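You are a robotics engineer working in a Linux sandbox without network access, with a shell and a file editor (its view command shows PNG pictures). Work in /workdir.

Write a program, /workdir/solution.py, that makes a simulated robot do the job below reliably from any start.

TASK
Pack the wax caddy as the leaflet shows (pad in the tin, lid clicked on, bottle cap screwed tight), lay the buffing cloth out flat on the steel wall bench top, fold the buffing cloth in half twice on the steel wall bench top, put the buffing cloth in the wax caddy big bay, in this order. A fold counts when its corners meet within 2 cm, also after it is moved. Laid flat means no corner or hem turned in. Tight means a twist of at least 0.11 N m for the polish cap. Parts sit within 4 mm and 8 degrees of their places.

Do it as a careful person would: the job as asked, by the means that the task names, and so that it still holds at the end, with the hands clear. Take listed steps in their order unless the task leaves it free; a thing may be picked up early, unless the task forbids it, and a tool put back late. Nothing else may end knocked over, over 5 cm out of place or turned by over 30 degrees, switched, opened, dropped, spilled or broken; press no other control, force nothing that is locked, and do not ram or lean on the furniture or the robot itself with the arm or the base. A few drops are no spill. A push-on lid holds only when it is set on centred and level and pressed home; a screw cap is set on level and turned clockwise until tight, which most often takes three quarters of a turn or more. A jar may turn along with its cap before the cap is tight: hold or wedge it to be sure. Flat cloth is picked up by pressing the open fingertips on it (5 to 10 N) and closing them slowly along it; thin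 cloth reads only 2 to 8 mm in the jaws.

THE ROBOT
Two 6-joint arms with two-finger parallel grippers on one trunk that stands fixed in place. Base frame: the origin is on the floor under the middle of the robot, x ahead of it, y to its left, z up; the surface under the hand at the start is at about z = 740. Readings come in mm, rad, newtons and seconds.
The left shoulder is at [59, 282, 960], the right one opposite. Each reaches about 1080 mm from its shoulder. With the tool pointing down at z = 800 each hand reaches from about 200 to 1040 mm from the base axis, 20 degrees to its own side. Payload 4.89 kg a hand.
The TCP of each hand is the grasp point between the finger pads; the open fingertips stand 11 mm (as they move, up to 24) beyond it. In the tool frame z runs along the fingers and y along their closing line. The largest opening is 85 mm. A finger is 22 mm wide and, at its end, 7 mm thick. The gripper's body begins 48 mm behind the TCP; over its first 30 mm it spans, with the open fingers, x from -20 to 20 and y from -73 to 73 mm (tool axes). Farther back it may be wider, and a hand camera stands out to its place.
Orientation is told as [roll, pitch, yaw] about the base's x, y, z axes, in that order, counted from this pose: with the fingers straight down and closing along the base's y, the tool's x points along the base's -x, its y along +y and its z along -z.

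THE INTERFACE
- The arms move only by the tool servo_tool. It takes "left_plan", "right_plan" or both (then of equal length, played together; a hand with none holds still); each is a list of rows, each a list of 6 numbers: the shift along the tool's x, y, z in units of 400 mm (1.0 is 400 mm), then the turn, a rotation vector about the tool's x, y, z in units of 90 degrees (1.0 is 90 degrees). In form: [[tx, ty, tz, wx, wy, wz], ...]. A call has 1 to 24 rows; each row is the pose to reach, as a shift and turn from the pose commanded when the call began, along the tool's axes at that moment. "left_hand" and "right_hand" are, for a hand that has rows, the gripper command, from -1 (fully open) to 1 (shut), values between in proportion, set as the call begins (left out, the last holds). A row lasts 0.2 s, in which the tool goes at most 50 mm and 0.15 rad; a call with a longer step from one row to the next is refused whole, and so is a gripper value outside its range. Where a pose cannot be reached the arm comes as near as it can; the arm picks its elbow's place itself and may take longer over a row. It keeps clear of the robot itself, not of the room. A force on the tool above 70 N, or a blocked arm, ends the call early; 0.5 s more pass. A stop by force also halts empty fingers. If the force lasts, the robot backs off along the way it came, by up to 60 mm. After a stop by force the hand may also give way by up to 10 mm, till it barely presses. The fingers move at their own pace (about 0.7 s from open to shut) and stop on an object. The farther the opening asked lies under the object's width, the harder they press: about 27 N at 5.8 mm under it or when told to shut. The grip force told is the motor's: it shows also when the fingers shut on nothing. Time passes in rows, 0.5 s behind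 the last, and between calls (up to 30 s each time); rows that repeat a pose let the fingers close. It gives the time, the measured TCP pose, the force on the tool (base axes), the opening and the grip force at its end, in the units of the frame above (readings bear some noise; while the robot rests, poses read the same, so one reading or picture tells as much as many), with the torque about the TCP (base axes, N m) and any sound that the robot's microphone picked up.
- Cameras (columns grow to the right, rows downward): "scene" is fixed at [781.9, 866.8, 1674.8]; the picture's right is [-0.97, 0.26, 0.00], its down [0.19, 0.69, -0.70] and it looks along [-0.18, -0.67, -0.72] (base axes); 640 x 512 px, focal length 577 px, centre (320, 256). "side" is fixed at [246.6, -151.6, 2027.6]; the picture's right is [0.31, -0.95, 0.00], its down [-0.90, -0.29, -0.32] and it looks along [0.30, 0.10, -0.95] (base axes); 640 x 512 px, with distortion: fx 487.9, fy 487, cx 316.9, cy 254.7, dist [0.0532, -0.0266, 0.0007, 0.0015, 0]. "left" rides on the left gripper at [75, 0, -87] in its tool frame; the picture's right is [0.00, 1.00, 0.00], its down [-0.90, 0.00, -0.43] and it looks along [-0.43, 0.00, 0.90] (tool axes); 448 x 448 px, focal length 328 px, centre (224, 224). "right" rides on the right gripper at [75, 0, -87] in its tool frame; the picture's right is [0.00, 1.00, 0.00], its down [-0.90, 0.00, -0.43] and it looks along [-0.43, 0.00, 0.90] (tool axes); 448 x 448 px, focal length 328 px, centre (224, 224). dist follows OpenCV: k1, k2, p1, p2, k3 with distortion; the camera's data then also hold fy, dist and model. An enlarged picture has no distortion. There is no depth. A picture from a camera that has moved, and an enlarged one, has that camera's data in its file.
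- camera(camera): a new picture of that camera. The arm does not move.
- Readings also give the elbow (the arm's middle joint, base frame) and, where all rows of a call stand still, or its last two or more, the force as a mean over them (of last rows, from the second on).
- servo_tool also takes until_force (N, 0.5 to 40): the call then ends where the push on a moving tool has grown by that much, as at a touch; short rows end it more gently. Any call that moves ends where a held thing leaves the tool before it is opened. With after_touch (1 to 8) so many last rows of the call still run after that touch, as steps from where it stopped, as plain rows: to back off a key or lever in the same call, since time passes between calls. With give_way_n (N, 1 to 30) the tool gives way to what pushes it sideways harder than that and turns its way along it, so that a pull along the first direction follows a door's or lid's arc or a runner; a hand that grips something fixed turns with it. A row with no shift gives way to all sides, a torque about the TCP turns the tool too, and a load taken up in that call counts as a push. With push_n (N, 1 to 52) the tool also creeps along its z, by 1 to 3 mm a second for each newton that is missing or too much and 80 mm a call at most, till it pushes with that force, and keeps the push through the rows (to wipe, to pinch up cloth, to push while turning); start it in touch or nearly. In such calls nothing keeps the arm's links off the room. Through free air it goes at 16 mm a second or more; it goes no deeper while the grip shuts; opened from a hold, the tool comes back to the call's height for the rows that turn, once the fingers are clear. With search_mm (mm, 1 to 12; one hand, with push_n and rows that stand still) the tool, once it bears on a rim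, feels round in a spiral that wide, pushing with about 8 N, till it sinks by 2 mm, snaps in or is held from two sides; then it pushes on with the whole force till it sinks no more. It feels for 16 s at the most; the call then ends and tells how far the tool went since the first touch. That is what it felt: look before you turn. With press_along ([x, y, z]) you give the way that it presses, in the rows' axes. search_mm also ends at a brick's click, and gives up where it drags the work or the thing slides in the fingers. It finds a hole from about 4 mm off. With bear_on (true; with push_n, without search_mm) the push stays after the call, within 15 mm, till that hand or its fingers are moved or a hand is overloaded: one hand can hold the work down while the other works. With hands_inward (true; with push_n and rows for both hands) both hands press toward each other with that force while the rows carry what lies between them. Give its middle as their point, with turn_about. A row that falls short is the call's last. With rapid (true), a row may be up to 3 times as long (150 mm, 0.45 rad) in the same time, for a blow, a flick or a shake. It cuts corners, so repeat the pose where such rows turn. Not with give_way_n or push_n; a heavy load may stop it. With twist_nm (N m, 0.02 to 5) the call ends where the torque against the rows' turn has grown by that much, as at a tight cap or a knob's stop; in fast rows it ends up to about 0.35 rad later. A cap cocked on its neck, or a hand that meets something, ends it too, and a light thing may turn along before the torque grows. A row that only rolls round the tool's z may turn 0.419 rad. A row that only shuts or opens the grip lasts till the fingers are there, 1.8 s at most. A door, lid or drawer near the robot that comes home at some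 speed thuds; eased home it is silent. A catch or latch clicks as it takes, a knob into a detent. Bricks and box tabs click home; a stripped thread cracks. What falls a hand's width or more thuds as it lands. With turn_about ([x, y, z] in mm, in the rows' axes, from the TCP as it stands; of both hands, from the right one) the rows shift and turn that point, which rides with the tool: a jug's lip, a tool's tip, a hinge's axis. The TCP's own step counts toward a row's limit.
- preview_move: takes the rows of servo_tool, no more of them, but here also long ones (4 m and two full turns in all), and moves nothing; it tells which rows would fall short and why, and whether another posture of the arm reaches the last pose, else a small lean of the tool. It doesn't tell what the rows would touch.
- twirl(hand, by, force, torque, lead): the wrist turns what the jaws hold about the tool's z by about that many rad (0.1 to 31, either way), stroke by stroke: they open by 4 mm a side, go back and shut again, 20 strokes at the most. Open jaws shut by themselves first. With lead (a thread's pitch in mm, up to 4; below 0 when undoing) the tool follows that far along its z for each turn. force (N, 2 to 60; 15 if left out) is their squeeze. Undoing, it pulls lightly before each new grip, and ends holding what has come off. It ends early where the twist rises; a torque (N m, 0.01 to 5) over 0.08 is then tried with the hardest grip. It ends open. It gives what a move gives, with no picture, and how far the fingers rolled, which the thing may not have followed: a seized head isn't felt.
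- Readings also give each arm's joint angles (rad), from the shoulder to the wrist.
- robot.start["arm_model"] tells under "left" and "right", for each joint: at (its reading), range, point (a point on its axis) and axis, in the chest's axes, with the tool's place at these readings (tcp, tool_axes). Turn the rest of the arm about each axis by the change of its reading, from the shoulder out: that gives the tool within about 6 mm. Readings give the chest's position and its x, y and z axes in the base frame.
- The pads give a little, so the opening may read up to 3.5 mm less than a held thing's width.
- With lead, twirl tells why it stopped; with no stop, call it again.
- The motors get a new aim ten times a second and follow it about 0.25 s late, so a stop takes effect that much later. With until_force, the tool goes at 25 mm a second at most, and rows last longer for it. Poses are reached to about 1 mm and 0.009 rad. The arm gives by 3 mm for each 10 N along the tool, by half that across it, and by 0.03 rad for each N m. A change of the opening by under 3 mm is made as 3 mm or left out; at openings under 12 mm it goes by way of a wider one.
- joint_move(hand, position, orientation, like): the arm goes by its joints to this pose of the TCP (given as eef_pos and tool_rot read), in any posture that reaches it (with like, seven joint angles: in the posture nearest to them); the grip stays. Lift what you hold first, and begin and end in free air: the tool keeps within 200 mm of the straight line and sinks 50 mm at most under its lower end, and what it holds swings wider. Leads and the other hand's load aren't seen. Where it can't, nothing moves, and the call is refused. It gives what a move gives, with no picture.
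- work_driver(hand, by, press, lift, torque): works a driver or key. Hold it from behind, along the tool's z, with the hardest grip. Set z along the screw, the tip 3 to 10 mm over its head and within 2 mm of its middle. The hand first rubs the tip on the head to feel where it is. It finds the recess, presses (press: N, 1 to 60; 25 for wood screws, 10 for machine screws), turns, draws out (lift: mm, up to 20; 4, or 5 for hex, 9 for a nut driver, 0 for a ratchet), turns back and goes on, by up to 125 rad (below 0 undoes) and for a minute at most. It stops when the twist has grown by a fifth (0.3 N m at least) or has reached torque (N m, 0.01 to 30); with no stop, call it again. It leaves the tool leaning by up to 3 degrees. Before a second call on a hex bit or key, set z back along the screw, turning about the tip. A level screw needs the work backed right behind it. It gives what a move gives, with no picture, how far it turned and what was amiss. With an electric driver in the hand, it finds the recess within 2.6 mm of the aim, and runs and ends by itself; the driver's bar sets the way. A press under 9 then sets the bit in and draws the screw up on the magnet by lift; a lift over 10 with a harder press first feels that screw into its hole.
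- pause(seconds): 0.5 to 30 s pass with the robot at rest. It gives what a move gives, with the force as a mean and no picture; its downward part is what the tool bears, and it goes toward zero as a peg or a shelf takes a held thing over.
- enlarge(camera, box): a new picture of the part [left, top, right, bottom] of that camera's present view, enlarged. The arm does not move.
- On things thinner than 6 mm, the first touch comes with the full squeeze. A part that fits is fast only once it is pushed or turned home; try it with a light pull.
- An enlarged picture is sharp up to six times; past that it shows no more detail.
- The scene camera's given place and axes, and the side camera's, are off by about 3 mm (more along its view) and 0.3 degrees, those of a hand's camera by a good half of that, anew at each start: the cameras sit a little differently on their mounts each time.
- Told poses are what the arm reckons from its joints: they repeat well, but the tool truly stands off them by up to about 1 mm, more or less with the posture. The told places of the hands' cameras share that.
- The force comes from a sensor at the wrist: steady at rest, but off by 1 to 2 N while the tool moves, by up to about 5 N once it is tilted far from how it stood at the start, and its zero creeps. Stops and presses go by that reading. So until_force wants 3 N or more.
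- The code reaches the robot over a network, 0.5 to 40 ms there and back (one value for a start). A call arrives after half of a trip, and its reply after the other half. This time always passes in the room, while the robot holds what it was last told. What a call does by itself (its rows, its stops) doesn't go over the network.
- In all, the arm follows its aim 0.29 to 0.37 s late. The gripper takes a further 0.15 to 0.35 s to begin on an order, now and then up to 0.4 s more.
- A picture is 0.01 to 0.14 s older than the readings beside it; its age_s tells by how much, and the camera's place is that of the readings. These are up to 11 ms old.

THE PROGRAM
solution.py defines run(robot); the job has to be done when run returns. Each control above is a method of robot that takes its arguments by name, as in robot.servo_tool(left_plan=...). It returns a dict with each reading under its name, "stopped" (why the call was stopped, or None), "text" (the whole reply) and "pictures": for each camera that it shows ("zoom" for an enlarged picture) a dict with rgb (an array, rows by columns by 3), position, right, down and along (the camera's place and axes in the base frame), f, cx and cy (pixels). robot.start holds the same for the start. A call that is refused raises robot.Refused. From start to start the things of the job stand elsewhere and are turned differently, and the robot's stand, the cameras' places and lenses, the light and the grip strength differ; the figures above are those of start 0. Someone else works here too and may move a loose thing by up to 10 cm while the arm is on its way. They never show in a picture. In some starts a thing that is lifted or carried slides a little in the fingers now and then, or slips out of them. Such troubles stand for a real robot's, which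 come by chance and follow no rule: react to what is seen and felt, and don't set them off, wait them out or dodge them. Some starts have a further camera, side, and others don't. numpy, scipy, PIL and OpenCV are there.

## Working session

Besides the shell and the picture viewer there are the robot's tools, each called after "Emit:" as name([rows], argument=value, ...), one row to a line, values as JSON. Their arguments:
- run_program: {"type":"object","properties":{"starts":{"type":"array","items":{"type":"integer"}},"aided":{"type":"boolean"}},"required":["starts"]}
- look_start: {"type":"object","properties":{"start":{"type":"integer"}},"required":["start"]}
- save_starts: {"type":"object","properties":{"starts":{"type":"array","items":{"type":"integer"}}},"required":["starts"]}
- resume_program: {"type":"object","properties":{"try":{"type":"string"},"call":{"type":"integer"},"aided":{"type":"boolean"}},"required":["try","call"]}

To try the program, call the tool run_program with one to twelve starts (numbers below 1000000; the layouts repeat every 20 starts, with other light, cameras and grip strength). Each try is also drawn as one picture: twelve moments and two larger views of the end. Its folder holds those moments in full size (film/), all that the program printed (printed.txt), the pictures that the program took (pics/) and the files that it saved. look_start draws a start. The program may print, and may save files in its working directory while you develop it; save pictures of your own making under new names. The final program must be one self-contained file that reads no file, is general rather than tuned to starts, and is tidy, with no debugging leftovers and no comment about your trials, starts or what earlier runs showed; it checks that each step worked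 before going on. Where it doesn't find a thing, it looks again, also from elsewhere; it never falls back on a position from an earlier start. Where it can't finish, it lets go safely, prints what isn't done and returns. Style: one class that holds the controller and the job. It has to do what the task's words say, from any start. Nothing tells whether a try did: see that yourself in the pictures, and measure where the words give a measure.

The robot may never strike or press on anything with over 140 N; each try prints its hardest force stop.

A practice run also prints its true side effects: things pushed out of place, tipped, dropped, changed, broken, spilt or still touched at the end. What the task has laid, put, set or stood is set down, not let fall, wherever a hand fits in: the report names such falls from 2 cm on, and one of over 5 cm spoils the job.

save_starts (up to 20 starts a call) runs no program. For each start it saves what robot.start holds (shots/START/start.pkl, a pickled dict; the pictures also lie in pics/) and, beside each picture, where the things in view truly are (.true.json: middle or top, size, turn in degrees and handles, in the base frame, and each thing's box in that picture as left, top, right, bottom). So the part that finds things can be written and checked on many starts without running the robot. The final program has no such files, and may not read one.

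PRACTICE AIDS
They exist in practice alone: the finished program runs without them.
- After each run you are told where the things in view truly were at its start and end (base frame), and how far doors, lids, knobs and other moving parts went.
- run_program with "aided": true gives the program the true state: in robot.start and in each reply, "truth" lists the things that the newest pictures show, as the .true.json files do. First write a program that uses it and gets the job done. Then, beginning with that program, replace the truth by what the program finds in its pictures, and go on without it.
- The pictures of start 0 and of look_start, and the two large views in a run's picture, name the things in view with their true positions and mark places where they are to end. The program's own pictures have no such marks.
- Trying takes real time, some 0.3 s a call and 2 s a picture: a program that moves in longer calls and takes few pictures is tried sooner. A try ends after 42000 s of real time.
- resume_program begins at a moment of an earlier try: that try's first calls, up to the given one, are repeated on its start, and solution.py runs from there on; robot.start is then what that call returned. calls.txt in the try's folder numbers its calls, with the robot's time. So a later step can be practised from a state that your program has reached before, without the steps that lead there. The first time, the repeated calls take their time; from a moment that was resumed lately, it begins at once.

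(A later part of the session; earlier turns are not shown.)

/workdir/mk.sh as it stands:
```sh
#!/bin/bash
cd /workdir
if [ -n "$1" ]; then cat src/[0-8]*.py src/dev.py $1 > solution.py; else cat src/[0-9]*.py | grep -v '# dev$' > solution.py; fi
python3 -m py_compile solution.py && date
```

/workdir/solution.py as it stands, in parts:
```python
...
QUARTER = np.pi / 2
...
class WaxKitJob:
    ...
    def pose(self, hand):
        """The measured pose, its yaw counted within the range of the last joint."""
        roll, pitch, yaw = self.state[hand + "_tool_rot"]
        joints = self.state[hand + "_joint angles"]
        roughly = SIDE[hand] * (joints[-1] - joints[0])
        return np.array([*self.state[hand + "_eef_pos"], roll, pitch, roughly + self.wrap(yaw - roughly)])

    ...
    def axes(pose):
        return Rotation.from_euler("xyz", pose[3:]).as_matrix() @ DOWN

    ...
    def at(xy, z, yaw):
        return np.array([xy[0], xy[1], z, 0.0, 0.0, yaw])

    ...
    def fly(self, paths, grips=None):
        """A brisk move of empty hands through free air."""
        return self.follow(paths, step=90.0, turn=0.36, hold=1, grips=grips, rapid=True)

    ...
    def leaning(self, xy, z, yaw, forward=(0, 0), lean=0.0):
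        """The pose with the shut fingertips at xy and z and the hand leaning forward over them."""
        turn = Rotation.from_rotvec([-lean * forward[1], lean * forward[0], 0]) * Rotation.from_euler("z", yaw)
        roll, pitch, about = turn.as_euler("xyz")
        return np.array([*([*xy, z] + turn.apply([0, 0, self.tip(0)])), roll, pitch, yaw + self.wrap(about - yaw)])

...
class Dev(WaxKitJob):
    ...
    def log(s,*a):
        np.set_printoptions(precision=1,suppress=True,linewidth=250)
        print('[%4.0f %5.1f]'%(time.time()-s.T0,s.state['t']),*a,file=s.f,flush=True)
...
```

```bash
cd /workdir; cat fl.py; for k in 88 89 90 91 92 93; do echo "== $k"; grep -E "VAR|PACKED|FAILED|VIEW|flat\?|IRON|HAUL|HOIST|SPREAD|FLING|EDGE|REFOLD|taut|STRIP|caught|GAUGE|GRAB|DONE|STOP" runs/051_start$k/log.txt | sed -E 's/\[\[.*//; s/\| l .*o([0-9.]+) g.*\| r .* o([0-9.]+) .*/o\1 o\2/' | cut -c7-100 | awk '{printf "%s; ", $0} /VIEW|GAUGE/ {next} END {print ""}' | sed 's/; *[0-9.]*\] VIEW/\n VIEW/g; s/; *[0-9.]*\] /; /g' | cut -c1-420; done
```

```text
"""python3 fl.py run starts: one line per flatten round"""
import re,sys,numpy as np
for k in sys.argv[2:]:
    out=[]
    for l in open(f'runs/{sys.argv[1]}_start{k}/log.txt'):
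        x=l.split('] ',1)[-1].strip()
        if x.startswith('VAR'): print('==',k,x)
        elif x.startswith('VIEW'):
            if out: print(*out)
            out=[x.split(' [[')[0][5:]]
        elif x.startswith('spots'):
            v=[float(a) for a in re.findall(r'-?\d+\.?\d*',x)]
            out.append('D%d t%d'%(np.hypot(v[0]-v[3],v[1]-v[4]),np.degrees(np.arctan2(v[1]-v[4],v[0]-v[3]))-90) if len(v)>5 else '')
        elif re.match('shut|trial|lifted|taut',x): out.append(x.split(' |')[0].replace('shut','s').replace('trial','t').replace('lifted','l')+':'+'/'.join(re.findall(r' o([\d.]+ g\d+)',x)).replace(' ','')+(' STOP' if 'stopped' in x else ''))
        elif re.match('pair|HOIST|HAUL|SPREAD|FLING|EDGE|TURN|slip|GAUGE|blocked|trailed|flat|REFOLD|DONE|FAILED|UNTUCK|SMOOTH',x): out.append(x.split(' [')[0].split(' |')[0][:40].replace('pair ','| '))
    print(*out)
== 88
  0.0] VAR 7.5 3 BAF; PACKED
 VIEW p45 0.302 0.31 804.0 0.7T3 4.4 6.3T1 10.6 11.6 ; HOIST [704.  565.1] 0.7
 VIEW p50 0.327 0.34 787.0 0.8T3 4.3 4.6T0 7.6T1 9.7 ; SPREAD; taut 313 o2.4 o2.4; FLING
 VIEW p55 0.685 0.69 764.0 0.4T3 0.7T2 1.4T1 5.6 5.9 ; SPREAD; taut 213 o2.8 o2.4; FLING
 VIEW p60 0.869 0.87 768.0 0.6T2 0.7T1 0.9T3 1.2T0 9.5 ; HAUL
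 VIEW p65 1.001 1.0 747.0 0.4T0 0.6T2 0.7T1 0.7T3 ; flat? side 289 dent 2 ['1.1', '-0.5', '-0.1', '1.3']; GAUGE p70 size [300.4 300.5] spread 415 ; STRIP heel [370.5  24.9] near [369.1 172.7] far [666.1 175.5] hinge [671.7  24.2];   !STOP ['catch_hem', 'fold_twice', 'fold_cloth', 'run']  ["left hand out of reach, app;   !STOP ['catch_hem', 'fold_twice', 'fold_cloth', 'run']  ["left hand out of reach, app; caught o2.4
== 89
  0.0] VAR 5.0 3 FGB;   !STOP ['insert', 'pack', 'pack_caddy', 'run', '<module>'] stopped in row 2 (right han;   !STOP ['insert', 'pack', 'pack_caddy', 'run', '<module>'] stopped in row 2 (right han; PACKED
 VIEW p44 0.299 0.3 804.0 0.2T3 5.5 5.7 7.8 8.4 ; HOIST [717.  343.6] 0.2
 VIEW p49 0.359 0.37 792.0 0.8T1 1.2T3 3.7 5.2 6.7 ; SPREAD; taut 359 o2.3 o2.3; FLING
 VIEW p54 0.629 0.64 762.0 0.1T3 0.8T0 1.2T1 ; SPREAD; taut 213 o2.3 o2.3; FLING
 VIEW p59 0.829 0.83 773.0 0.2T2 0.6T3 1.1T0 1.3T1 12.0 ; HAUL
 VIEW p64 0.992 0.99 748.0 0.3T2 0.8T3 1.5T1 1.5T0 ; flat? side 291 dent 2 ['0.7', '-0.2', '3.2', '3.0']; GAUGE p69 size [299.9 298. ] spread 418 ; STRIP heel [383.2 -25. ] near [383.9 124.9] far [681.6 126.3] hinge [683.7 -23.6];   !STOP ['catch_hem', 'fold_twice', 'fold_cloth', 'run']  ["left hand out of reach, app; caught o2.6 o2.6; GAUGE p80 size [162.1 173.1] spread 30 ; GRAB F; GAUGE p82 size [155.1 171.9] spre
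== 90
  0.0] VAR 7.5 6 BFA; PACKED
 VIEW p50 0.307 0.31 802.0 0.3T3 6.2 6.5 8.5T1 11.0 ; HOIST [668.  415.6] 0.3
 VIEW p55 0.362 0.37 791.0 0.7T1 1.8T3 4.8 5.4 7.8 ; SPREAD; taut 342 o3.2 o2.4; FLING
 VIEW p60 0.682 0.68 761.0 0.7T3 0.9T1 2.7T0 4.3 5.0 ; SPREAD; taut 212 o2.4 o2.4; FLING
 VIEW p65 0.881 0.88 763.0 0.1T2 1.7T1 2.0T0 2.1T3 9.1 ; HAUL
 VIEW p70 0.991 0.99 749.0 0.8T2 1.2T3 1.6T1 2.3T0 ; flat? side 285 dent 1 ['1.1', '0.5', '2.8', '2.0']; GAUGE p75 size [299.1 299.3] spread 417 ; STRIP heel [383.2 -24.2] near [387.4 125. ] far [682.3 125. ] hinge [684.4 -24.9];   !STOP ['catch_hem', 'fold_twice', 'fold_cloth', 'run']  ["left hand out of reach, app; caught o2.8 o2.4; GAUGE p86 size [162.7 175.5] spread 34 ; GRAB B; GAUGE p88 size [159.3 174.6] sprea
== 91
  0.0] VAR 5.0 6 FBG; PACKED
 VIEW p41 0.294 0.3 794.0 0.3T3 1.1 5.2T1 8.5 9.4 ; SPREAD; taut 120 o2.4 o2.0; FLING
 VIEW p46 0.457 0.47 778.0 0.4T0 4.3T2 6.7 8.8 9.4 ; SPREAD
 VIEW p51 0.425 0.43 777.0 0.4T0 4.9T2 5.8T3 6.0 6.3 ; SPREAD
 VIEW p56 0.401 0.41 779.0 1.3T0 4.6 4.6 4.6T2 5.6T3 ; SPREAD
 VIEW p61 0.386 0.4 779.0 0.9T0 4.8 5.8T3 6.0T2 6.2 ; HOIST [515.9 111.2] 0.9
 VIEW p66 0.259 0.27 808.0 1.3T1 2.8T0 3.4 3.8T2 9.1 ; SPREAD; taut 254 o2.0 o2.8; FLING
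 VIEW p71 0.228 0.24 786.0 4.4T0 4.4 4.6 4.7 5.9 ; SPREAD; taut 244 o2.4 o2.0; FLING
 VIEW p76 0.351 0.37 784.0 1.2T3 2.8T0 2.8 3.0 3.0 ; SPREAD
 VIEW p81 0.350 0.36 783.0 1.5T3 1.9T0 2.6 2.7 4.3 ; SPREAD; taut 186 o2.0 o2.0; FLING
 VIEW p86 0.350 0.37 783.0 4.2 4.9 5.1T0 5.2 6.7 ; SPREAD; taut 214 o2.4 o2.4; FLING
 VIEW p91 0.852 0.85 766.0 1.1T0 1.2T3 5.8 6.5T1 7.2 ; HAUL
 VIEW p96 0.928 0.93 762.0 1.2T3 1.6T0 5.1 7.1T1 ; flat? side 272 dent 5 ['0.2', '2.8', '14.1B', '11.1']; SPREAD; taut 213 o2.4 o2.8; EDGE
 VIEW p101 0.938 0.94 760.0 1.5T0 3.4T2 3.5 4.2 5.9T1 ; flat? side 267 dent 2 ['2.8', '12.5', '4.2', '2.2B']; HAUL; FAILED Unfinished('the cloth could not be laid flat') Traceback (most recent call last); 
== 92
  0.0] VAR 7.5 3 ABF;   !STOP ['insert', 'pack', 'pack_caddy', 'run', '<module>'] stopped in row 2 (right han; PACKED
 VIEW p56 0.303 0.3 788.0 4.0T3 4.3 4.8 5.2 7.0 ; HOIST [710.2 325.3] 4.0
 VIEW p61 0.266 0.26 788.0 2.9 4.6 5.7 8.2T3 9.4 ; HOIST [604.1 159.8] 2.9
 VIEW p66 0.270 0.27 788.0 3.4 3.7 3.9 8.0 8.1T3 ; HOIST [589.9  19.5] 3.7
 VIEW p71 0.236 0.24 812.0 1.2 3.0 3.9 4.0 5.5 ; HOIST [ 566.8 -122.5] 1.2
 VIEW p76 0.263 0.27 794.0 3.7 4.4 5.3 8.4 9.7 ; HOIST [ 576.7 -125. ] 3.7
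 VIEW p81 0.282 0.29 801.0 2.5 3.7 4.9 5.6 6.9 ; SPREAD; taut 210 o3.3 o1.5; FLING
 VIEW p86 0.319 0.31 782.0 2.5 4.9T0 5.1 5.6T1 8.8 ; SPREAD
 VIEW p91 0.298 0.31 782.0 4.0T1 4.3T0 4.5 5.2 7.0 ; SPREAD; taut 198 o2.1 o2.4; FLING
 VIEW p96 0.672 0.67 770.0 0.5T0 2.8T1 3.1 5.1 7.1 ; SPREAD; taut 213 o2.4 o2.7; FLING
 VIEW p101 0.857 0.85 759.0 1.2T0 1.5T1 2.9 5.5 6.1 ; HAUL
 VIEW p106 0.924 0.92 755.0 0.6 1.5T0 2.0T1 4.4 6.0 ; flat? side 252 dent 3 ['-0.1', '4.4', '2.4', '7.8B']; SPREAD; taut 213 o2.7 o2.7; FLING
 VIEW p111 0.866 0.86 758.0 0.9T0 1.2 1.5T1 4.8 5.0 ; HAUL
 VIEW p116 0.937 0.93 755.0 0.9 1.3T0 1.6T1 4.8 6.0 ; flat? side 251 dent 2 ['0.8', '3.4', '1.9', '8.4B']; SPREAD; taut 213 o2.4 o2.4; FLING; FAILED Unfinished('the cloth could not be laid flat') Traceback (most recent call last); 
== 93
  0.0] VAR 5.0 3 GFB;   !STOP ['insert', 'pack', 'pack_caddy', 'run', '<module>'] stopped in row 2 (right han; FAILED PACK Unfinished('the cap could not be found or picked up') Traceback (most recen; y: s.pack_caddy(); s.log('PACKED')
 VIEW p174 0.422 0.43 781.0 0.7T3 2.3 4.1 5.4 6.4 ; HOIST [845.1 458.5] 0.7
 VIEW p179 0.392 0.4 796.0 1.3T1 2.0T3 2.8 6.4T0 7.0 ; SPREAD; taut 274 o3.2 o2.5; FLING
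 VIEW p184 0.680 0.69 759.0 0.6T3 0.9T1 0.9T0 4.3 ; SPREAD; taut 213 o2.9 o2.5; FLING
 VIEW p189 0.886 0.89 766.0 0.7T2 1.1T0 1.5T1 1.7T3 8.9 ; HAUL
 VIEW p194 0.983 0.99 748.0 0.3T2 0.7T0 1.0T1 1.4T3 ; flat? side 288 dent 3 ['3.0', '-0.8', '1.7', '-0.2']; GAUGE p199 size [298.7 298. ] spread 416 ; STRIP heel [384.2 -25.8] near [382.1 124.1] far [681.2 123.4] hinge [681.9 -22.3];   !STOP ['catch_hem', 'fold_twice', 'fold_cloth', 'run']  ["left hand out of reach, app; caught o2.5 o2.9; GAUGE p210 size [158.3 175.7] spread 34 ; GRAB G; GAUGE p212 size [153. 175.] s
```

```bash
cd /workdir && for k in 94 95 96 97 98 99; do echo "== $k"; grep -E "VAR|PACKED|FAILED|VIEW|flat\?|IRON|HAUL|HOIST|SPREAD|FLING|EDGE|REFOLD|taut|STRIP|caught|GAUGE|GRAB|DONE|STOP" runs/051_start$k/log.txt | sed -E 's/\[\[.*//; s/\| l .*o([0-9.]+) g.*\| r .* o([0-9.]+) .*/o\1 o\2/' | cut -c7-100 | awk '{printf "%s; ", $0} /VIEW|GAUGE/ {next} END {print ""}' | sed 's/; *[0-9.]*\] VIEW/\n VIEW/g; s/; *[0-9.]*\] /; /g' | cut -c1-420; done
```

```text
== 94
  0.0] VAR 7.5 6 BAF;   !STOP ['insert', 'pack', 'pack_caddy', 'run', '<module>'] stopped in row 2 (right han; PACKED
 VIEW p42 0.304 0.32 805.0 0.5T3 5.6 5.6 7.0 8.1T1 ; HOIST [672.6 401.4] 0.5
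 VIEW p47 0.321 0.33 793.0 0.8T3 5.1T1 7.0 9.1 9.8 ; SPREAD; taut 276 o2.8 o2.8; FLING
 VIEW p52 0.793 0.8 762.0 0.6T2 0.6T1 0.8T3 5.8 8.8 ; SPREAD; taut 213 o2.5 o2.5; FLING
 VIEW p57 0.944 0.95 756.0 1.0T1 1.2T3 1.9T2 3.0T0 ; flat? side 280 dent 5 ['2.3', '1.4', '0.4', '7.1']; HAUL
 VIEW p62 0.984 0.99 749.0 0.7T3 1.1T1 1.5T2 1.6T0 ; flat? side 288 dent 2 ['1.2', '1.1', '1.2', '4.1']; GAUGE p67 size [297.  300.8] spread 417 ; STRIP heel [345.6 -57.7] near [344.9  94.3] far [639.1  93.6] hinge [640.5 -54.9]; caught o2.5 o2.5;   !STOP ['swing', 'fold_over', 'fold_twice', 'fold_cloth']  ["right hand out of reach, ; GAUGE p78 size [152.4 153.2] spread 20 ; GRAB B; GAUGE p80 size [150.2 159.1] sprea
== 95
  0.0] VAR 5.0 6 FGB; PACKED
 VIEW p41 0.342 0.34 794.0 0.4T3 5.9 6.6T1 6.7 7.3 ; HOIST [761.6 337.8] 0.4
 VIEW p46 0.308 0.31 790.0 1.4T3 4.8 7.9 ; SPREAD; taut 249 o2.0 o1.5; FLING
 VIEW p51 0.479 0.47 780.0 0.3T2 1.1T3 2.3 4.5 7.7 ; SPREAD
 VIEW p56 0.476 0.47 779.0 0.3T2 2.4 3.8 6.4 6.8T3 ; SPREAD
 VIEW p61 0.448 0.45 778.0 0.7T2 2.8 3.8 5.8 6.9 ; SPREAD
 VIEW p66 0.440 0.44 781.0 0.8T2 2.8 3.2 5.3 6.3 ; SPREAD; taut 222 o4.8 o2.4; FLING
 VIEW p71 0.380 0.38 784.0 1.2T1 1.8 2.1T0 5.7T3 5.9 ; SPREAD; taut 357 o3.2 o2.8; FLING
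 VIEW p76 0.401 0.4 768.0 0.4T2 4.7 4.9T3 5.7 9.0T1 ; SPREAD; taut 212 o2.4 o2.8; FLING
 VIEW p81 0.782 0.78 770.0 0.7T2 1.1T0 1.2T1 3.9T3 5.1 ; HAUL
 VIEW p86 0.975 0.96 753.0 1.1T0 1.1T2 1.2T1 4.1T3 ; flat? side 281 dent 2 ['0.9', '9.5', '1.3', '1.5']; IRON [365.7 137.1]
 VIEW p91 0.953 0.94 751.0 1.0T1 1.0T0 1.0T2 2.8T3 ; flat? side 286 dent 2 ['0.9', '5.5', '1.4', '0.6']; IRON [327.4 168.8]
 VIEW p96 0.938 0.93 751.0 0.7T1 1.0T2 1.0T0 2.5T3 ; flat? side 285 dent 4 ['1.2', '5.9', '0.8', '0.3']; HAUL
 VIEW p101 0.939 0.93 751.0 0.9T1 0.9T2 1.1T0 2.7T3 ; flat? side 284 dent 5 ['1.1', '5.4', '0.9', '0.2']; SPREAD; taut 213 o2.8 o2.8; EDGE; FAILED Unfinished('the cloth could not be laid flat') Traceback (most recent call last); 
== 96
  0.0] VAR 7.5 3 BFA; PACKED
 VIEW p41 0.302 0.31 802.0 1.0T3 4.6T0 6.0 7.0T1 7.8 ; HOIST [729.4 506.5] 1.0
 VIEW p46 0.303 0.32 790.0 0.5T3 0.7T1 4.3 5.0 ; SPREAD
 VIEW p51 0.287 0.3 790.0 0.5T1 1.2T3 4.8 5.1 5.2 ; SPREAD
 VIEW p56 0.281 0.29 792.0 0.6T3 1.3T1 4.1 4.5 5.9T0 ; SPREAD; taut 326 o2.8 o2.8; FLING
 VIEW p61 0.395 0.41 785.0 1.4 1.5T1 1.9T2 3.7 4.9 ; SPREAD; taut 186 o3.2 o2.8; FLING
 VIEW p66 0.746 0.76 768.0 0.4T2 1.4T1 3.8 5.2 5.3 ; SPREAD; taut 214 o2.8 o2.8; FLING
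 VIEW p71 0.870 0.88 757.0 0.5T0 1.3T1 1.8T2 5.5 7.2 ; HAUL
 VIEW p76 0.891 0.9 756.0 0.3T0 1.2T1 1.7T2 1.8 ; HAUL
 VIEW p81 0.942 0.95 754.0 0.4T0 1.3T2 1.6T1 3.2 ; flat? side 263 dent 3 ['2.3', '-0.3', '4.5', '0.8']; SPREAD; taut 215 o2.4 o3.2; EDGE
 VIEW p86 0.952 0.96 755.0 1.0T2 1.3T0 1.5T1 4.5 ; flat? side 273 dent 1 ['0.6', '7.9', '-0.7', '2.4']; IRON [404.2 179.4]
 VIEW p91 0.919 0.92 755.0 1.1T0 1.2T2 1.4T1 3.5 ; flat? side 270 dent 3 ['0.3', '5.5', '-0.3', '1.7']; HAUL
 VIEW p96 0.940 0.95 755.0 0.6T2 0.9T0 1.1T1 3.6 ; flat? side 275 dent 1 ['-0.2', '6.1', '-0.8', '1.6']; HAUL
 VIEW p101 0.946 0.97 755.0 0.8T2 0.8T0 1.6T1 3.5 ; flat? side 276 dent 2 ['0.7', '5.7', '-0.1', '2.5']; SPREAD; taut 213 o2.4 o2.4; EDGE; FAILED Unfinished('the cloth could not be laid flat') Traceback (most recent call last); 
== 97
  0.0] VAR 5.0 3 FBG; PACKED
 VIEW p41 0.305 0.31 801.0 0.1T3 5.8 6.2T1 11.0 ; HOIST [698.4 377.8] 0.1
 VIEW p46 0.316 0.32 792.0 0.9T3 1.1T1 3.9 ; SPREAD; taut 364 o2.9 o2.6; FLING
 VIEW p51 0.716 0.7 775.0 0.4T3 0.5T2 1.7T1 12.6 ; SPREAD; taut 213 o2.6 o2.9; FLING
 VIEW p56 0.907 0.91 761.0 1.4T3 1.4T1 1.6T2 2.0T0 ; flat? side 247 dent 21 ['2.3', '1.1', '2.7', '2.0']; HAUL
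 VIEW p61 0.998 0.99 748.0 0.8T0 0.9T3 1.4T1 1.6T2 ; flat? side 290 dent 1 ['0.3', '0.4', '2.1', '1.6']; GAUGE p66 size [300.2 299.9] spread 416 ; STRIP heel [382.6 -25.4] near [380.5 123.8] far [676.8 124.5] hinge [681.7 -27.5];   !STOP ['catch_hem', 'fold_twice', 'fold_cloth', 'run']  ["left hand out of reach, app; caught o2.6 o2.6; GAUGE p77 size [154.4 169.4] spread 27 ; GRAB F; GAUGE p79 size [155.4 168.4] sprea
== 98
  0.0] VAR 7.5 6 ABF;   !STOP ['insert', 'pack', 'pack_caddy', 'run', '<module>'] stopped in row 2 (right han; PACKED
 VIEW p41 0.302 0.31 794.0 4.9 5.9T3 6.4 7.5T1 8.6 ; HOIST [564.3 238.6] 4.9
 VIEW p46 0.228 0.24 809.0 0.7T3 2.6 5.1 5.2 6.0 ; SPREAD; taut 223 o2.0 o3.2; FLING
 VIEW p51 0.359 0.37 778.0 0.6T2 2.8T3 3.5 4.3 5.0 ; SPREAD; taut 338 o2.4 o2.8; FLING
 VIEW p56 0.328 0.35 771.0 2.2T3 3.7 3.8 4.2T2 4.4 ; SPREAD; taut 213 o2.4 o1.6; EDGE
 VIEW p61 0.919 0.93 757.0 0.7T1 1.7T3 3.0T2 4.2T0 ; flat? side 275 dent 4 ['1.9', '8.8', '-0.0', '5.3']; HAUL
 VIEW p66 0.955 0.97 755.0 0.7T1 1.6T3 2.8T2 3.3T0 ; flat? side 278 dent 6 ['2.4', '6.9', '0.7', '4.7']; HAUL
 VIEW p71 0.972 0.98 755.0 0.7T1 1.6T2 2.3T3 4.1T0 ; flat? side 286 dent 2 ['2.9', '9.1', '0.3', '3.2']; IRON [406.8 191.7]
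 VIEW p76 0.902 0.9 754.0 0.8T1 1.8T2 1.9T3 4.2T0 ; flat? side 277 dent 9 ['2.5', '9.2', '0.5', '3.1']; SPREAD; taut 213 o2.8 o2.0; EDGE
 VIEW p81 0.942 0.95 754.0 1.4T3 2.2T1 3.5T2 4.2T0 ; flat? side 280 dent 4 ['4.8', '0.7', '9.5', '3.8']; HAUL
 VIEW p86 0.965 0.98 753.0 0.5T3 1.1T1 2.4T2 3.0T0 ; flat? side 280 dent 3 ['3.2', '-1.1', '6.7', '1.9']; GAUGE p91 size [295.7 299. ] spread 411 ; STRIP heel [386.8 -21.5] near [390.3 128.4] far [680.3 126.3] hinge [684.5 -18. ];   !STOP ['catch_hem', 'fold_twice', 'fold_cloth', 'run']  ["left hand out of reach, app; caught o2.4 o2.4; GAUGE p102 size [161.7 172.6] spread 31 ; GRAB A; GAUGE p104 size [155.2 170.3] sp
== 99
  0.0] VAR 5.0 6 GFB;   !STOP ['insert', 'pack', 'pack_caddy', 'run', '<module>'] stopped in row 2 (right han;   !STOP ['insert', 'pack', 'pack_caddy', 'run', '<module>'] stopped in row 2 (right han; PACKED
 VIEW p41 0.311 0.31 807.0 0.9T3 6.1 6.6 7.5T1 9.0 ; HOIST [706.4 441.4] 0.9
 VIEW p46 0.321 0.33 789.0 1.0T1 1.2T3 4.1 5.0 8.4 ; SPREAD; taut 352 o2.3 o2.3; FLING
 VIEW p51 0.672 0.66 767.0 0.8T2 0.9T3 1.7T1 7.6 ; SPREAD; taut 212 o2.3 o2.9; FLING
 VIEW p56 0.952 0.94 756.0 1.3T3 1.4T1 1.7T0 3.7T2 ; flat? side 280 dent 3 ['3.7', '2.0', '6.1', '2.2']; IRON [ 270.1 -139.2];   !STOP ['stand', 'iron', 'flatten', 'fold_cloth', 'run'] stopped in row 6 (right hand)
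 VIEW p61 0.939 0.93 753.0 1.0T3 1.5T1 1.6T0 2.4T2 ; flat? side 282 dent 10 ['3.1', '1.1', '4.5', '2.5']; HAUL
 VIEW p66 0.980 0.96 749.0 1.4T3 1.7T0 2.3T1 3.2T2 ; flat? side 288 dent 5 ['3.4', '2.1', '7.0', '4.7']; IRON [ 330.2 -144.9]
 VIEW p71 0.954 0.94 749.0 0.9T3 1.3T0 1.6T1 2.7T2 ; flat? side 285 dent 8 ['2.8', '0.8', '5.8', '3.2']; HAUL
 VIEW p76 0.987 0.98 747.0 1.0T3 1.5T0 1.5T1 2.5T2 ; flat? side 294 dent 5 ['2.9', '1.2', '5.1', '3.2']; GAUGE p81 size [301.7 305.5] spread 421 ; STRIP heel [385.3 -25.1] near [380.4 122.7] far [683.  125.5] hinge [680.9 -27.9];   !STOP ['catch_hem', 'fold_twice', 'fold_cloth', 'run']  ["left hand out of reach, app; caught o2.3 o2.3; GAUGE p92 size [154.  169.2] spread 26 ; GRAB G; GAUGE p94 size [156.2 166.9] sprea
```

```bash
cd /workdir && for k in 88 89 90 94; do echo "== $k"; sed -n '/fold1 laid/,/GRAB/p' runs/051_start$k/log.txt | cut -c7-330 | grep -v "^.....\] at"; done
```

```text
== 88
491.4] fold1 laid | l [656.8, 24.0, 769.1] F[0.8, 1.5, 3.1] o2.8 g12.1 | r [382.5, 24.6, 770.5] F[0.7, 2.1, 5.0] o2.8 g6.0  
498.2] STRIP heel [370.5  24.9] near [369.1 172.7] far [666.1 175.5] hinge [671.7  24.2]
498.2]    true [[666.0, 175.0, 746.0], [665.0, 171.0, 741.0], [369.0, 165.0, 741.0], [371.0, 174.0, 743.0]] 764.0
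503.7]    true [[666.0, 175.0, 746.0], [665.0, 171.0, 741.0], [369.0, 165.0, 741.0], [370.0, 171.0, 743.0]] 791.0
505.1]    true [[666.0, 175.0, 746.0], [665.0, 171.0, 741.0], [369.0, 165.0, 741.0], [370.0, 171.0, 743.0]] 790.0
509.2]   !STOP ['catch_hem', 'fold_twice', 'fold_cloth', 'run']  ["left hand out of reach, approached as far as the arm can: row 2 (row 2: the arm would meet the robot's body; short by 4.0 mm and 0.0 rad)"]
509.2]   SHORT left 15 0.0 [375.1 118.9 767.7   0.9  -0.   -1.6] None
510.1]   !STOP ['catch_hem', 'fold_twice', 'fold_cloth', 'run']  ["left hand out of reach, approached as far as the arm can: row 1 (row 1: the arm would meet the robot's body; short by 10.0 mm and 0.0 rad)"]
510.1]   SHORT left 47 0.0 [375.4 151.7 767.7   0.9  -0.   -1.6] None
510.1]   SHORT right 6 0.0 [385.5  25.6 777.5   0.9   0.    0. ] None
511.3] caught | l [375.6, 105.2, 768.7] F[0.9, -1.0, 1.5] o2.4 g28.8 | r [386.5, 28.0, 783.0] F[0.8, 2.3, 5.3] o2.8 g5.7  
511.3]    true [[666.0, 175.0, 746.0], [665.0, 171.0, 741.0], [371.0, 169.0, 741.0], [373.0, 171.0, 751.0]] 776.0
515.4] FAR expected [563.9 127.7] seen None tips [341.9 104.7 822.8]
515.4]    true [[568.0, 165.0, 746.0], [568.0, 161.0, 741.0], [303.0, 161.0, 809.0], [316.0, 165.0, 821.0]] 844.0
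519.2] FAR expected [563.9 127.7] seen None tips [425.4 105.1 880.3]
519.2]    true [[566.0, 166.0, 746.0], [566.0, 162.0, 741.0], [410.0, 175.0, 882.0], [412.0, 173.0, 885.0]] 902.0
522.5] FAR expected [563.9 127.7] seen None tips [492.6 105.  850.5]
522.5]    true [[566.0, 166.0, 746.0], [566.0, 162.0, 741.0], [500.0, 176.0, 851.0], [501.0, 175.0, 854.0]] 871.0
525.3] FAR expected [563.9 127.7] seen None tips [527.  105.6 801.7]
525.3]    true [[566.0, 166.0, 746.0], [566.0, 162.0, 741.0], [545.0, 169.0, 794.0], [550.0, 172.0, 793.0]] 820.0
527.7] laid | l [559.0, 105.1, 774.3] F[1.1, -0.2, -0.8] o2.4 g28.9 | r [553.6, 26.9, 774.5] F[0.6, 2.5, 5.7] o3.2 g6.3  
527.7]    true [[566.0, 166.0, 745.0], [566.0, 162.0, 741.0], [557.0, 173.0, 753.0], [568.0, 171.0, 748.0]] 771.0
543.8] GAUGE p81 size [154.2 160.3] spread 16 [[566, 166, 743], [566, 162, 741], [557, 175, 744], [568, 173, 744]] mid [[494.3, 169.9], [422.1, 87.9], [503.3, 14.9], [575.2, 95.6]] diff [2.  2.8]
543.8] GRAB B
== 89
528.7] fold1 laid | l [668.1, -24.6, 769.6] F[0.3, -0.1, -1.1] o2.6 g7.7 | r [395.4, -25.2, 769.5] F[-2.5, -0.1, -0.5] o2.6 g6.4  
535.7] STRIP heel [383.2 -25. ] near [383.9 124.9] far [681.6 126.3] hinge [683.7 -23.6]
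535.7]    true [[680.0, 125.0, 741.0], [382.0, 124.0, 741.0], [382.0, 127.0, 742.0], [680.0, 127.0, 743.0]] 762.0
541.5]    true [[680.0, 125.0, 741.0], [382.0, 120.0, 741.0], [382.0, 123.0, 742.0], [680.0, 127.0, 743.0]] 790.0
543.0]    true [[680.0, 125.0, 741.0], [382.0, 120.0, 741.0], [382.0, 123.0, 742.0], [680.0, 127.0, 743.0]] 790.0
548.7]   !STOP ['catch_hem', 'fold_twice', 'fold_cloth', 'run']  ["left hand out of reach, approached as far as the arm can: row 1 (row 1: the arm would meet the robot's body; short by 3.0 mm and 0.0 rad)"]
548.7]   SHORT left 30 0.0 [390.2 103.9 767.7   0.9  -0.   -1.6] None
548.7]   SHORT right 3 0.0 [398.2 -24.3 777.5   0.9   0.    0. ] None
550.1] caught | l [388.8, 74.4, 766.8] F[-0.6, 1.1, -1.7] o2.6 g28.0 | r [398.3, -23.1, 780.3] F[-2.5, -0.5, 0.0] o2.6 g6.3  
550.1]    true [[680.0, 125.0, 741.0], [386.0, 122.0, 744.0], [386.0, 126.0, 751.0], [680.0, 127.0, 743.0]] 773.0
554.0] FAR expected [605.3  96.9] seen [611.6 121.4] tips [383.3  73.9 823.6]
554.0]    true [[609.0, 122.0, 741.0], [373.0, 128.0, 830.0], [373.0, 128.0, 836.0], [609.0, 124.0, 743.0]] 845.0
558.0] FAR expected [609.6 119.4] seen [611.  120.8] tips [473.7  86.5 880.1]
558.0]    true [[611.0, 121.0, 741.0], [466.0, 141.0, 890.0], [468.0, 141.0, 895.0], [611.0, 123.0, 743.0]] 904.0
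561.4] FAR expected [609.  118.8] seen [611.1 120.2] tips [538.9  91.6 850.9]
561.4]    true [[611.0, 121.0, 741.0], [540.0, 145.0, 861.0], [544.0, 147.0, 864.0], [611.0, 123.0, 743.0]] 873.0
564.2] FAR expected [609.1 118.2] seen [610.5 120.3] tips [573.5  93.3 801.3]
564.2]    true [[611.0, 121.0, 741.0], [577.0, 147.0, 811.0], [581.0, 149.0, 812.0], [611.0, 123.0, 743.0]] 821.0
565.8] laid | l [605.5, 95.4, 774.8] F[0.0, -2.3, -0.4] o2.6 g27.9 | r [607.5, -2.3, 774.4] F[-2.7, 0.7, 0.3] o2.6 g7.4  
565.8]    true [[606.0, 120.0, 741.0], [598.0, 147.0, 765.0], [602.0, 150.0, 764.0], [606.0, 122.0, 743.0]] 772.0
579.9] GAUGE p80 size [162.1 173.1] spread 30 [[605, 121, 741], [606, 151, 745], [610, 151, 742], [606, 123, 743]] mid [[536.5, 135.4], [471.8, 47.0], [557.2, -27.0], [621.9, 78.5]] diff [-2.2  2.9]
579.9] GRAB F
== 90
521.3] fold1 laid | l [668.6, -24.4, 769.3] F[-1.2, 2.1, 0.2] o2.4 g25.0 | r [395.3, -24.5, 769.0] F[-1.0, -0.5, 2.0] o2.4 g21.5  
528.0] STRIP heel [383.2 -24.2] near [387.4 125. ] far [682.3 125. ] hinge [684.4 -24.9]
528.0]    true [[679.0, 122.0, 741.0], [383.0, 123.0, 741.0], [385.0, 127.0, 742.0], [680.0, 126.0, 743.0]] 762.0
533.7]    true [[679.0, 122.0, 741.0], [383.0, 120.0, 741.0], [385.0, 124.0, 742.0], [680.0, 126.0, 743.0]] 790.0
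535.2]    true [[679.0, 122.0, 741.0], [383.0, 120.0, 741.0], [385.0, 124.0, 742.0], [680.0, 126.0, 743.0]] 791.0
540.5]   !STOP ['catch_hem', 'fold_twice', 'fold_cloth', 'run']  ["left hand out of reach, approached as far as the arm can: row 1 (row 1: the arm would meet the robot's body; short by 3.0 mm and 0.0 rad)"]
540.5]   SHORT left 30 0.0 [393.7 104.  767.7   0.9  -0.   -1.6] None
540.5]   SHORT right 3 0.01 [398.2 -23.5 777.5   0.9   0.    0. ] None
542.0] caught | l [390.7, 74.5, 767.8] F[0.0, -2.5, -1.4] o2.8 g24.7 | r [398.9, -22.5, 780.4] F[-0.7, -0.6, 1.7] o2.4 g20.9  
542.0]    true [[679.0, 122.0, 741.0], [389.0, 123.0, 746.0], [389.0, 126.0, 752.0], [680.0, 126.0, 743.0]] 773.0
545.9] FAR expected [599.8  97.1] seen [603.3 121.6] tips [378.4  74.7 822.9]
545.9]    true [[602.0, 120.0, 741.0], [367.0, 129.0, 826.0], [366.0, 128.0, 832.0], [603.0, 123.0, 743.0]] 845.0
549.6] FAR expected [601.3 119.6] seen [602.  121.7] tips [468.5  86.1 883.4]
549.6]    true [[602.0, 120.0, 741.0], [460.0, 140.0, 889.0], [463.0, 140.0, 897.0], [602.0, 123.0, 743.0]] 908.0
553.1] FAR expected [600.  119.7] seen [601.4 121.8] tips [534.9  92.3 852.5]
553.1]    true [[602.0, 120.0, 741.0], [533.0, 147.0, 859.0], [539.0, 147.0, 864.0], [602.0, 123.0, 743.0]] 876.0
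555.8] FAR expected [599.4 119.8] seen [601.5 121.9] tips [569.1  94.9 803.2]
555.8]    true [[602.0, 120.0, 741.0], [572.0, 150.0, 810.0], [577.0, 150.0, 812.0], [603.0, 123.0, 743.0]] 823.0
557.3] laid | l [603.0, 98.0, 774.8] F[0.6, -2.4, 1.3] o2.8 g25.0 | r [605.3, -0.3, 774.6] F[-1.6, 3.9, 3.0] o2.8 g21.9  
557.3]    true [[601.0, 119.0, 741.0], [593.0, 151.0, 762.0], [598.0, 152.0, 763.0], [602.0, 122.0, 744.0]] 772.0
572.4] GAUGE p86 size [162.7 175.5] spread 34 [[601, 119, 741], [599, 153, 744], [605, 153, 741], [602, 123, 742]] mid [[529.2, 136.7], [466.1, 46.3], [552.8, -25.4], [616.1, 82.7]] diff [0.6 1.2]
572.4] GRAB B
== 94
511.0] fold1 laid | l [628.6, -57.8, 770.0] F[-1.0, 1.4, -3.1] o2.5 g40.8 | r [357.5, -58.0, 769.3] F[-1.3, -0.1, 0.7] o2.5 g40.9  
517.6] STRIP heel [345.6 -57.7] near [344.9  94.3] far [639.1  93.6] hinge [640.5 -54.9]
517.6]    true [[640.0, 90.0, 741.0], [344.0, 90.0, 741.0], [347.0, 93.0, 742.0], [640.0, 93.0, 745.0]] 762.0
523.4]    true [[640.0, 90.0, 741.0], [344.0, 87.0, 741.0], [346.0, 90.0, 742.0], [640.0, 93.0, 745.0]] 791.0
524.9]    true [[640.0, 90.0, 741.0], [344.0, 87.0, 741.0], [346.0, 90.0, 742.0], [640.0, 93.0, 745.0]] 791.0
532.2] caught | l [351.5, 73.4, 768.2] F[-0.4, 1.8, -1.7] o2.5 g40.8 | r [361.1, -57.0, 777.5] F[-1.9, -0.3, 1.0] o2.5 g40.5  
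532.2]    true [[640.0, 90.0, 741.0], [357.0, 95.0, 763.0], [354.0, 93.0, 766.0], [640.0, 93.0, 745.0]] 771.0
534.1]   !STOP ['swing', 'fold_over', 'fold_twice', 'fold_cloth']  ["right hand out of reach, approached as far as the arm can: row 6 (row 6: the arm would meet the robot's body; short by 10.0 mm and 0.035 rad)"]
534.1]   SHORT left 76 0.15 [303.5  73.3 844.    0.5  -0.   -1.6] None
534.1]   SHORT right 79 0.48 [309.2 -56.9 845.3   0.7   0.6  -0.7] None
535.1] FAR expected [537.   95.8] seen None tips [267.   73.4 760.3]
535.1]    true [[535.0, 99.0, 741.0], [261.0, 95.0, 776.0], [261.0, 92.0, 779.0], [536.0, 103.0, 745.0]] 779.0
540.2] FAR expected [537.   95.8] seen [530.  107.7] tips [402.1  73.3 883.2]
540.2]    true [[527.0, 103.0, 741.0], [400.0, 95.0, 900.0], [401.0, 92.0, 903.0], [527.0, 107.0, 745.0]] 909.0
543.3] FAR expected [528.  105.7] seen [528.7 107.1] tips [462.1  81.1 853.1]
543.3]    true [[527.0, 103.0, 741.0], [466.0, 103.0, 870.0], [467.0, 100.0, 871.0], [527.0, 107.0, 745.0]] 876.0
546.1] FAR expected [526.7 105.1] seen [527.4 107.9] tips [495.   81.8 803.5]
546.1]    true [[527.0, 103.0, 741.0], [502.0, 103.0, 820.0], [504.0, 101.0, 820.0], [527.0, 107.0, 745.0]] 824.0
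547.5] laid | l [527.9, 83.9, 774.4] F[0.3, -3.9, 0.3] o2.5 g40.6 | r [527.3, -46.7, 774.4] F[-1.8, 2.3, 2.0] o2.5 g40.4  
547.5]    true [[532.0, 101.0, 741.0], [523.0, 105.0, 770.0], [525.0, 103.0, 770.0], [532.0, 105.0, 746.0]] 770.0
563.0] GAUGE p78 size [152.4 153.2] spread 20 [[532, 102, 741], [548, 104, 752], [550, 102, 750], [533, 105, 744]] mid [[475.8, 94.3], [413.3, 7.5], [495.4, -53.8], [554.6, 32.2]] diff [2.5 2.7]
563.0] GRAB B
```

```bash
cd /workdir; grep -l preview_move exps/* runs/*/solution.py | head; cat > exps/pv.py <<'E'
def run(robot):
    import re
    s=Dev(robot)
    def preview(poses):
        o={}
        for h,P in poses.items():
            st=s.pose(h); back=s.axes(st).T
            o[h+'_plan']=[[*map(float,back@(p[:3]-st[:3])/400),*map(float,Rotation.from_matrix(back@s.axes(p)).as_rotvec()/QUARTER)] for p in P]
        return robot.preview_move(**o)['text']
    s.fly({'left':[s.at((380,130),950,-QUARTER)],'right':[s.at((400,-390),1040,0)]},{'left':12})
    s.log('model',robot.start['arm_model']['left'])
    ys=list(range(-40,181,10))
    for lean in (.87,.8,.72):
        for x in range(340,441,10):
            P=[s.leaning((x,y),752,-QUARTER,(-1,0),lean) for y in ys]
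            t=preview({'left':P}); s.log(lean,x,repr(t[:420]))
E
./mk.sh exps/pv.py
```

```text
runs/002_start0/solution.py
runs/040_start9/solution.py
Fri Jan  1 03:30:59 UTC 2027
```

Emit:
run_program(starts=[89], aided=true)

```text
start 89: the program ran to its end; ended at 2 s after 34 calls; force stops 0; side effects: none; picture: runs/052_start89/film.png
truly, at the start (base frame, mm): paste wax tin middle [349.0, 9.0, 759.0], turned -133.0 degrees; polish bottle middle [599.0, 415.0, 784.0], turned -73.0 degrees; detail brush middle [533.0, 104.0, 778.0], turned 96.0 degrees; applicator pad middle [615.0, 2.0, 748.0], turned 41.0 degrees; wax tin lid middle [465.0, -93.0, 752.0], turned 160.0 degrees; polish cap middle [410.0, 306.0, 748.0], turned 168.0 degrees; buffing cloth middle [750.0, 256.0, 756.0], its own corners [[792.0, 294.0, 741.0], [835.0, 230.0, 764.0], [659.0, 217.0, 742.0], [714.0, 344.0, 741.0]], 30% lying open; steel wall bench top top [630.0, -95.0, 740.0], turned -90.0 degrees; wax caddy big bay top [641.0, -430.0, 744.0], turned -90.0 degrees; wax caddy middle [680.0, -430.0, 755.0], turned -90.0 degrees; leaflet middle [883.0, -51.0, 873.0], turned -100.0 degrees
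truly, at the end (base frame, mm): paste wax tin middle [349.0, 9.0, 759.0], turned -133.0 degrees; polish bottle middle [599.0, 415.0, 784.0], turned -73.0 degrees; detail brush middle [533.0, 104.0, 778.0], turned 96.0 degrees; applicator pad middle [615.0, 2.0, 748.0], turned 41.0 degrees; wax tin lid middle [465.0, -93.0, 752.0], turned 160.0 degrees; polish cap middle [410.0, 306.0, 748.0], turned 168.0 degrees; buffing cloth middle [750.0, 256.0, 756.0], its own corners [[792.0, 294.0, 741.0], [835.0, 230.0, 764.0], [659.0, 217.0, 742.0], [714.0, 344.0, 741.0]], 30% lying open; steel wall bench top top [630.0, -95.0, 740.0], turned -90.0 degrees; wax caddy big bay top [641.0, -430.0, 744.0], turned -90.0 degrees; wax caddy middle [680.0, -430.0, 755.0], turned -90.0 degrees
```

```bash
cd /workdir; cut -c13-420 runs/052_start89/log.txt | head -40
```

```text
 model {'at': [0.12863, 0.17575, 0.0, 1.65475, 1.83155, 1.57062, 0.12811], 'range': [[-2.96706, 2.96706], [-1.65806, 1.95477], [0.0, 0.0], [0.03491, 2.86234], [-1.15192, 4.76475], [-2.96706, 2.96706], [-3.05433, 3.05433]], 'point': [[60.0, 420.0, 0.0], [42.3, 283.1, 0.0], [42.3, 283.1, 0.0], [132.8, 403.5, 418.4], [508.6, 355.0, 317.8], [492.3, 229.0, 317.8], [591.5, 216.2, 217.9]], 'axis': [[0.0, 0.0, -1
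 0.87 340 "left hand would fall short: row 16, 17, 18, 19, 20, 21, 22, 23 (row 16: the arm would meet the robot's body; short by 6.0 mm and 0.0 rad; no clear posture reaches the last pose from here; it does with the tool turned by [0.0, 0.262, 0.0] rad about the base axes)"
 0.87 350 "left hand would fall short: row 17, 18, 19, 20, 21, 22, 23 (row 17: the arm would meet the robot's body; short by 8.0 mm and 0.0 rad; no clear posture reaches the last pose from here; it does with the tool turned by [0.0, 0.262, 0.0] rad about the base axes)"
 0.87 360 "left hand would fall short: row 18, 19, 20, 21, 22, 23 (row 18: the arm would meet the robot's body; short by 8.0 mm and 0.0 rad; no clear posture reaches the last pose from here; it does with the tool turned by [0.0, 0.262, 0.0] rad about the base axes)"
 0.87 370 "left hand would fall short: row 17, 18, 19, 20, 21, 22, 23 (row 17: the arm would meet the robot's body; short by 6.0 mm and 0.0 rad; no clear posture reaches the last pose from here; it does with the tool turned by [0.0, 0.262, 0.0] rad about the base axes)"
 0.87 380 "left hand would fall short: row 16, 17, 18, 19, 20, 21, 22, 23 (row 16: the arm would meet the robot's body; short by 6.0 mm and 0.0 rad; no clear posture reaches the last pose from here; it does with the tool turned by [0.0, 0.262, 0.0] rad about the base axes)"
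 0.87 390 "left hand would fall short: row 15, 16, 17, 18, 19, 20, 21, 22, 23 (row 15: the arm would meet the robot's body; short by 6.0 mm and 0.0 rad; no clear posture reaches the last pose from here; it does with the tool turned by [0.0, 0.262, 0.0] rad about the base axes)"
 0.87 400 "left hand would fall short: row 14, 15, 16, 17, 18, 19, 20, 21, 22, 23 (row 14: the arm would meet the robot's body; short by 6.0 mm and 0.0 rad; no clear posture reaches the last pose from here; it does with the tool turned by [0.0, 0.262, 0.0] rad about the base axes)"
 0.87 410 "left hand would fall short: row 13, 14, 15, 16, 17, 18, 19, 20, 21, 22, 23 (row 13: the arm would meet the robot's body; short by 6.0 mm and 0.0 rad; no clear posture reaches the last pose from here; it does with the tool turned by [0.0, 0.262, 0.0] rad about the base axes)"
 0.87 420 "left hand would fall short: row 12, 13, 14, 15, 16, 17, 18, 19, 20, 21, 22, 23 (row 12: the arm would meet the robot's body; short by 6.0 mm and 0.0 rad; no clear posture reaches the last pose from here; it does with the tool turned by [0.0, 0.262, 0.0] rad about the base axes)"
 0.87 430 "left hand would fall short: row 11, 12, 13, 14, 15, 16, 17, 18, 19, 20, 21, 22, 23 (row 11: the arm would meet the robot's body; short by 6.0 mm and 0.0 rad; no clear posture reaches the last pose from here; it does with the tool turned by [0.0, 0.262, 0.0] rad about the base axes)"
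 0.87 440 "left hand would fall short: row 13, 14, 15, 16, 17, 18, 19, 20, 21, 22, 23 (row 13: the arm would meet the robot's body; short by 13.0 mm and 0.0 rad; no clear posture reaches the last pose from here; it does with the tool turned by [0.0, 0.262, 0.0] rad about the base axes)"
 0.8 340 "left hand would fall short: row 22, 23 (row 22: the arm would meet the robot's body; short by 10.0 mm and 0.0 rad; no clear posture reaches the last pose from here; it does with the tool turned by [0.0, 0.262, 0.0] rad about the base axes)"
 0.8 350 "left hand would fall short: row 22, 23 (row 22: the arm would meet the robot's body; short by 5.0 mm and 0.0 rad; no clear posture reaches the last pose from here; it does with the tool turned by [0.0, 0.262, 0.0] rad about the base axes)"
 0.8 360 "left hand would fall short: row 23 (row 23: the arm would meet the robot's body; short by 10.0 mm and 0.0 rad; no clear posture reaches the last pose from here; it does with the tool turned by [0.0, 0.262, 0.0] rad about the base axes)"
 0.8 370 "left hand would fall short: row 23 (row 23: the arm would meet the robot's body; short by 4.0 mm and 0.0 rad; no clear posture reaches the last pose from here; it does with the tool turned by [0.0, 0.262, 0.0] rad about the base axes)"
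 0.8 380 'every row is in reach'
 0.8 390 'every row is in reach'
 0.8 400 'every row is in reach'
 0.8 410 'every row is in reach'
 0.8 420 'every row is in reach'
 0.8 430 'every row is in reach'
 0.8 440 'every row is in reach'
 0.72 340 "left hand would fall short: row 23 (row 23: the arm would meet the robot's body; short by 8.0 mm and 0.0 rad; no clear posture reaches the last pose from here; it does with the tool turned by [0.0, 0.262, 0.0] rad about the base axes)"
 0.72 350 'every row is in reach'
 0.72 360 'every row is in reach'
 0.72 370 'every row is in reach'
 0.72 380 'every row is in reach'
 0.72 390 'every row is in reach'
 0.72 400 'every row is in reach'
 0.72 410 'every row is in reach'
 0.72 420 'every row is in reach'
 0.72 430 'every row is in reach'
 0.72 440 'every row is in reach'
```

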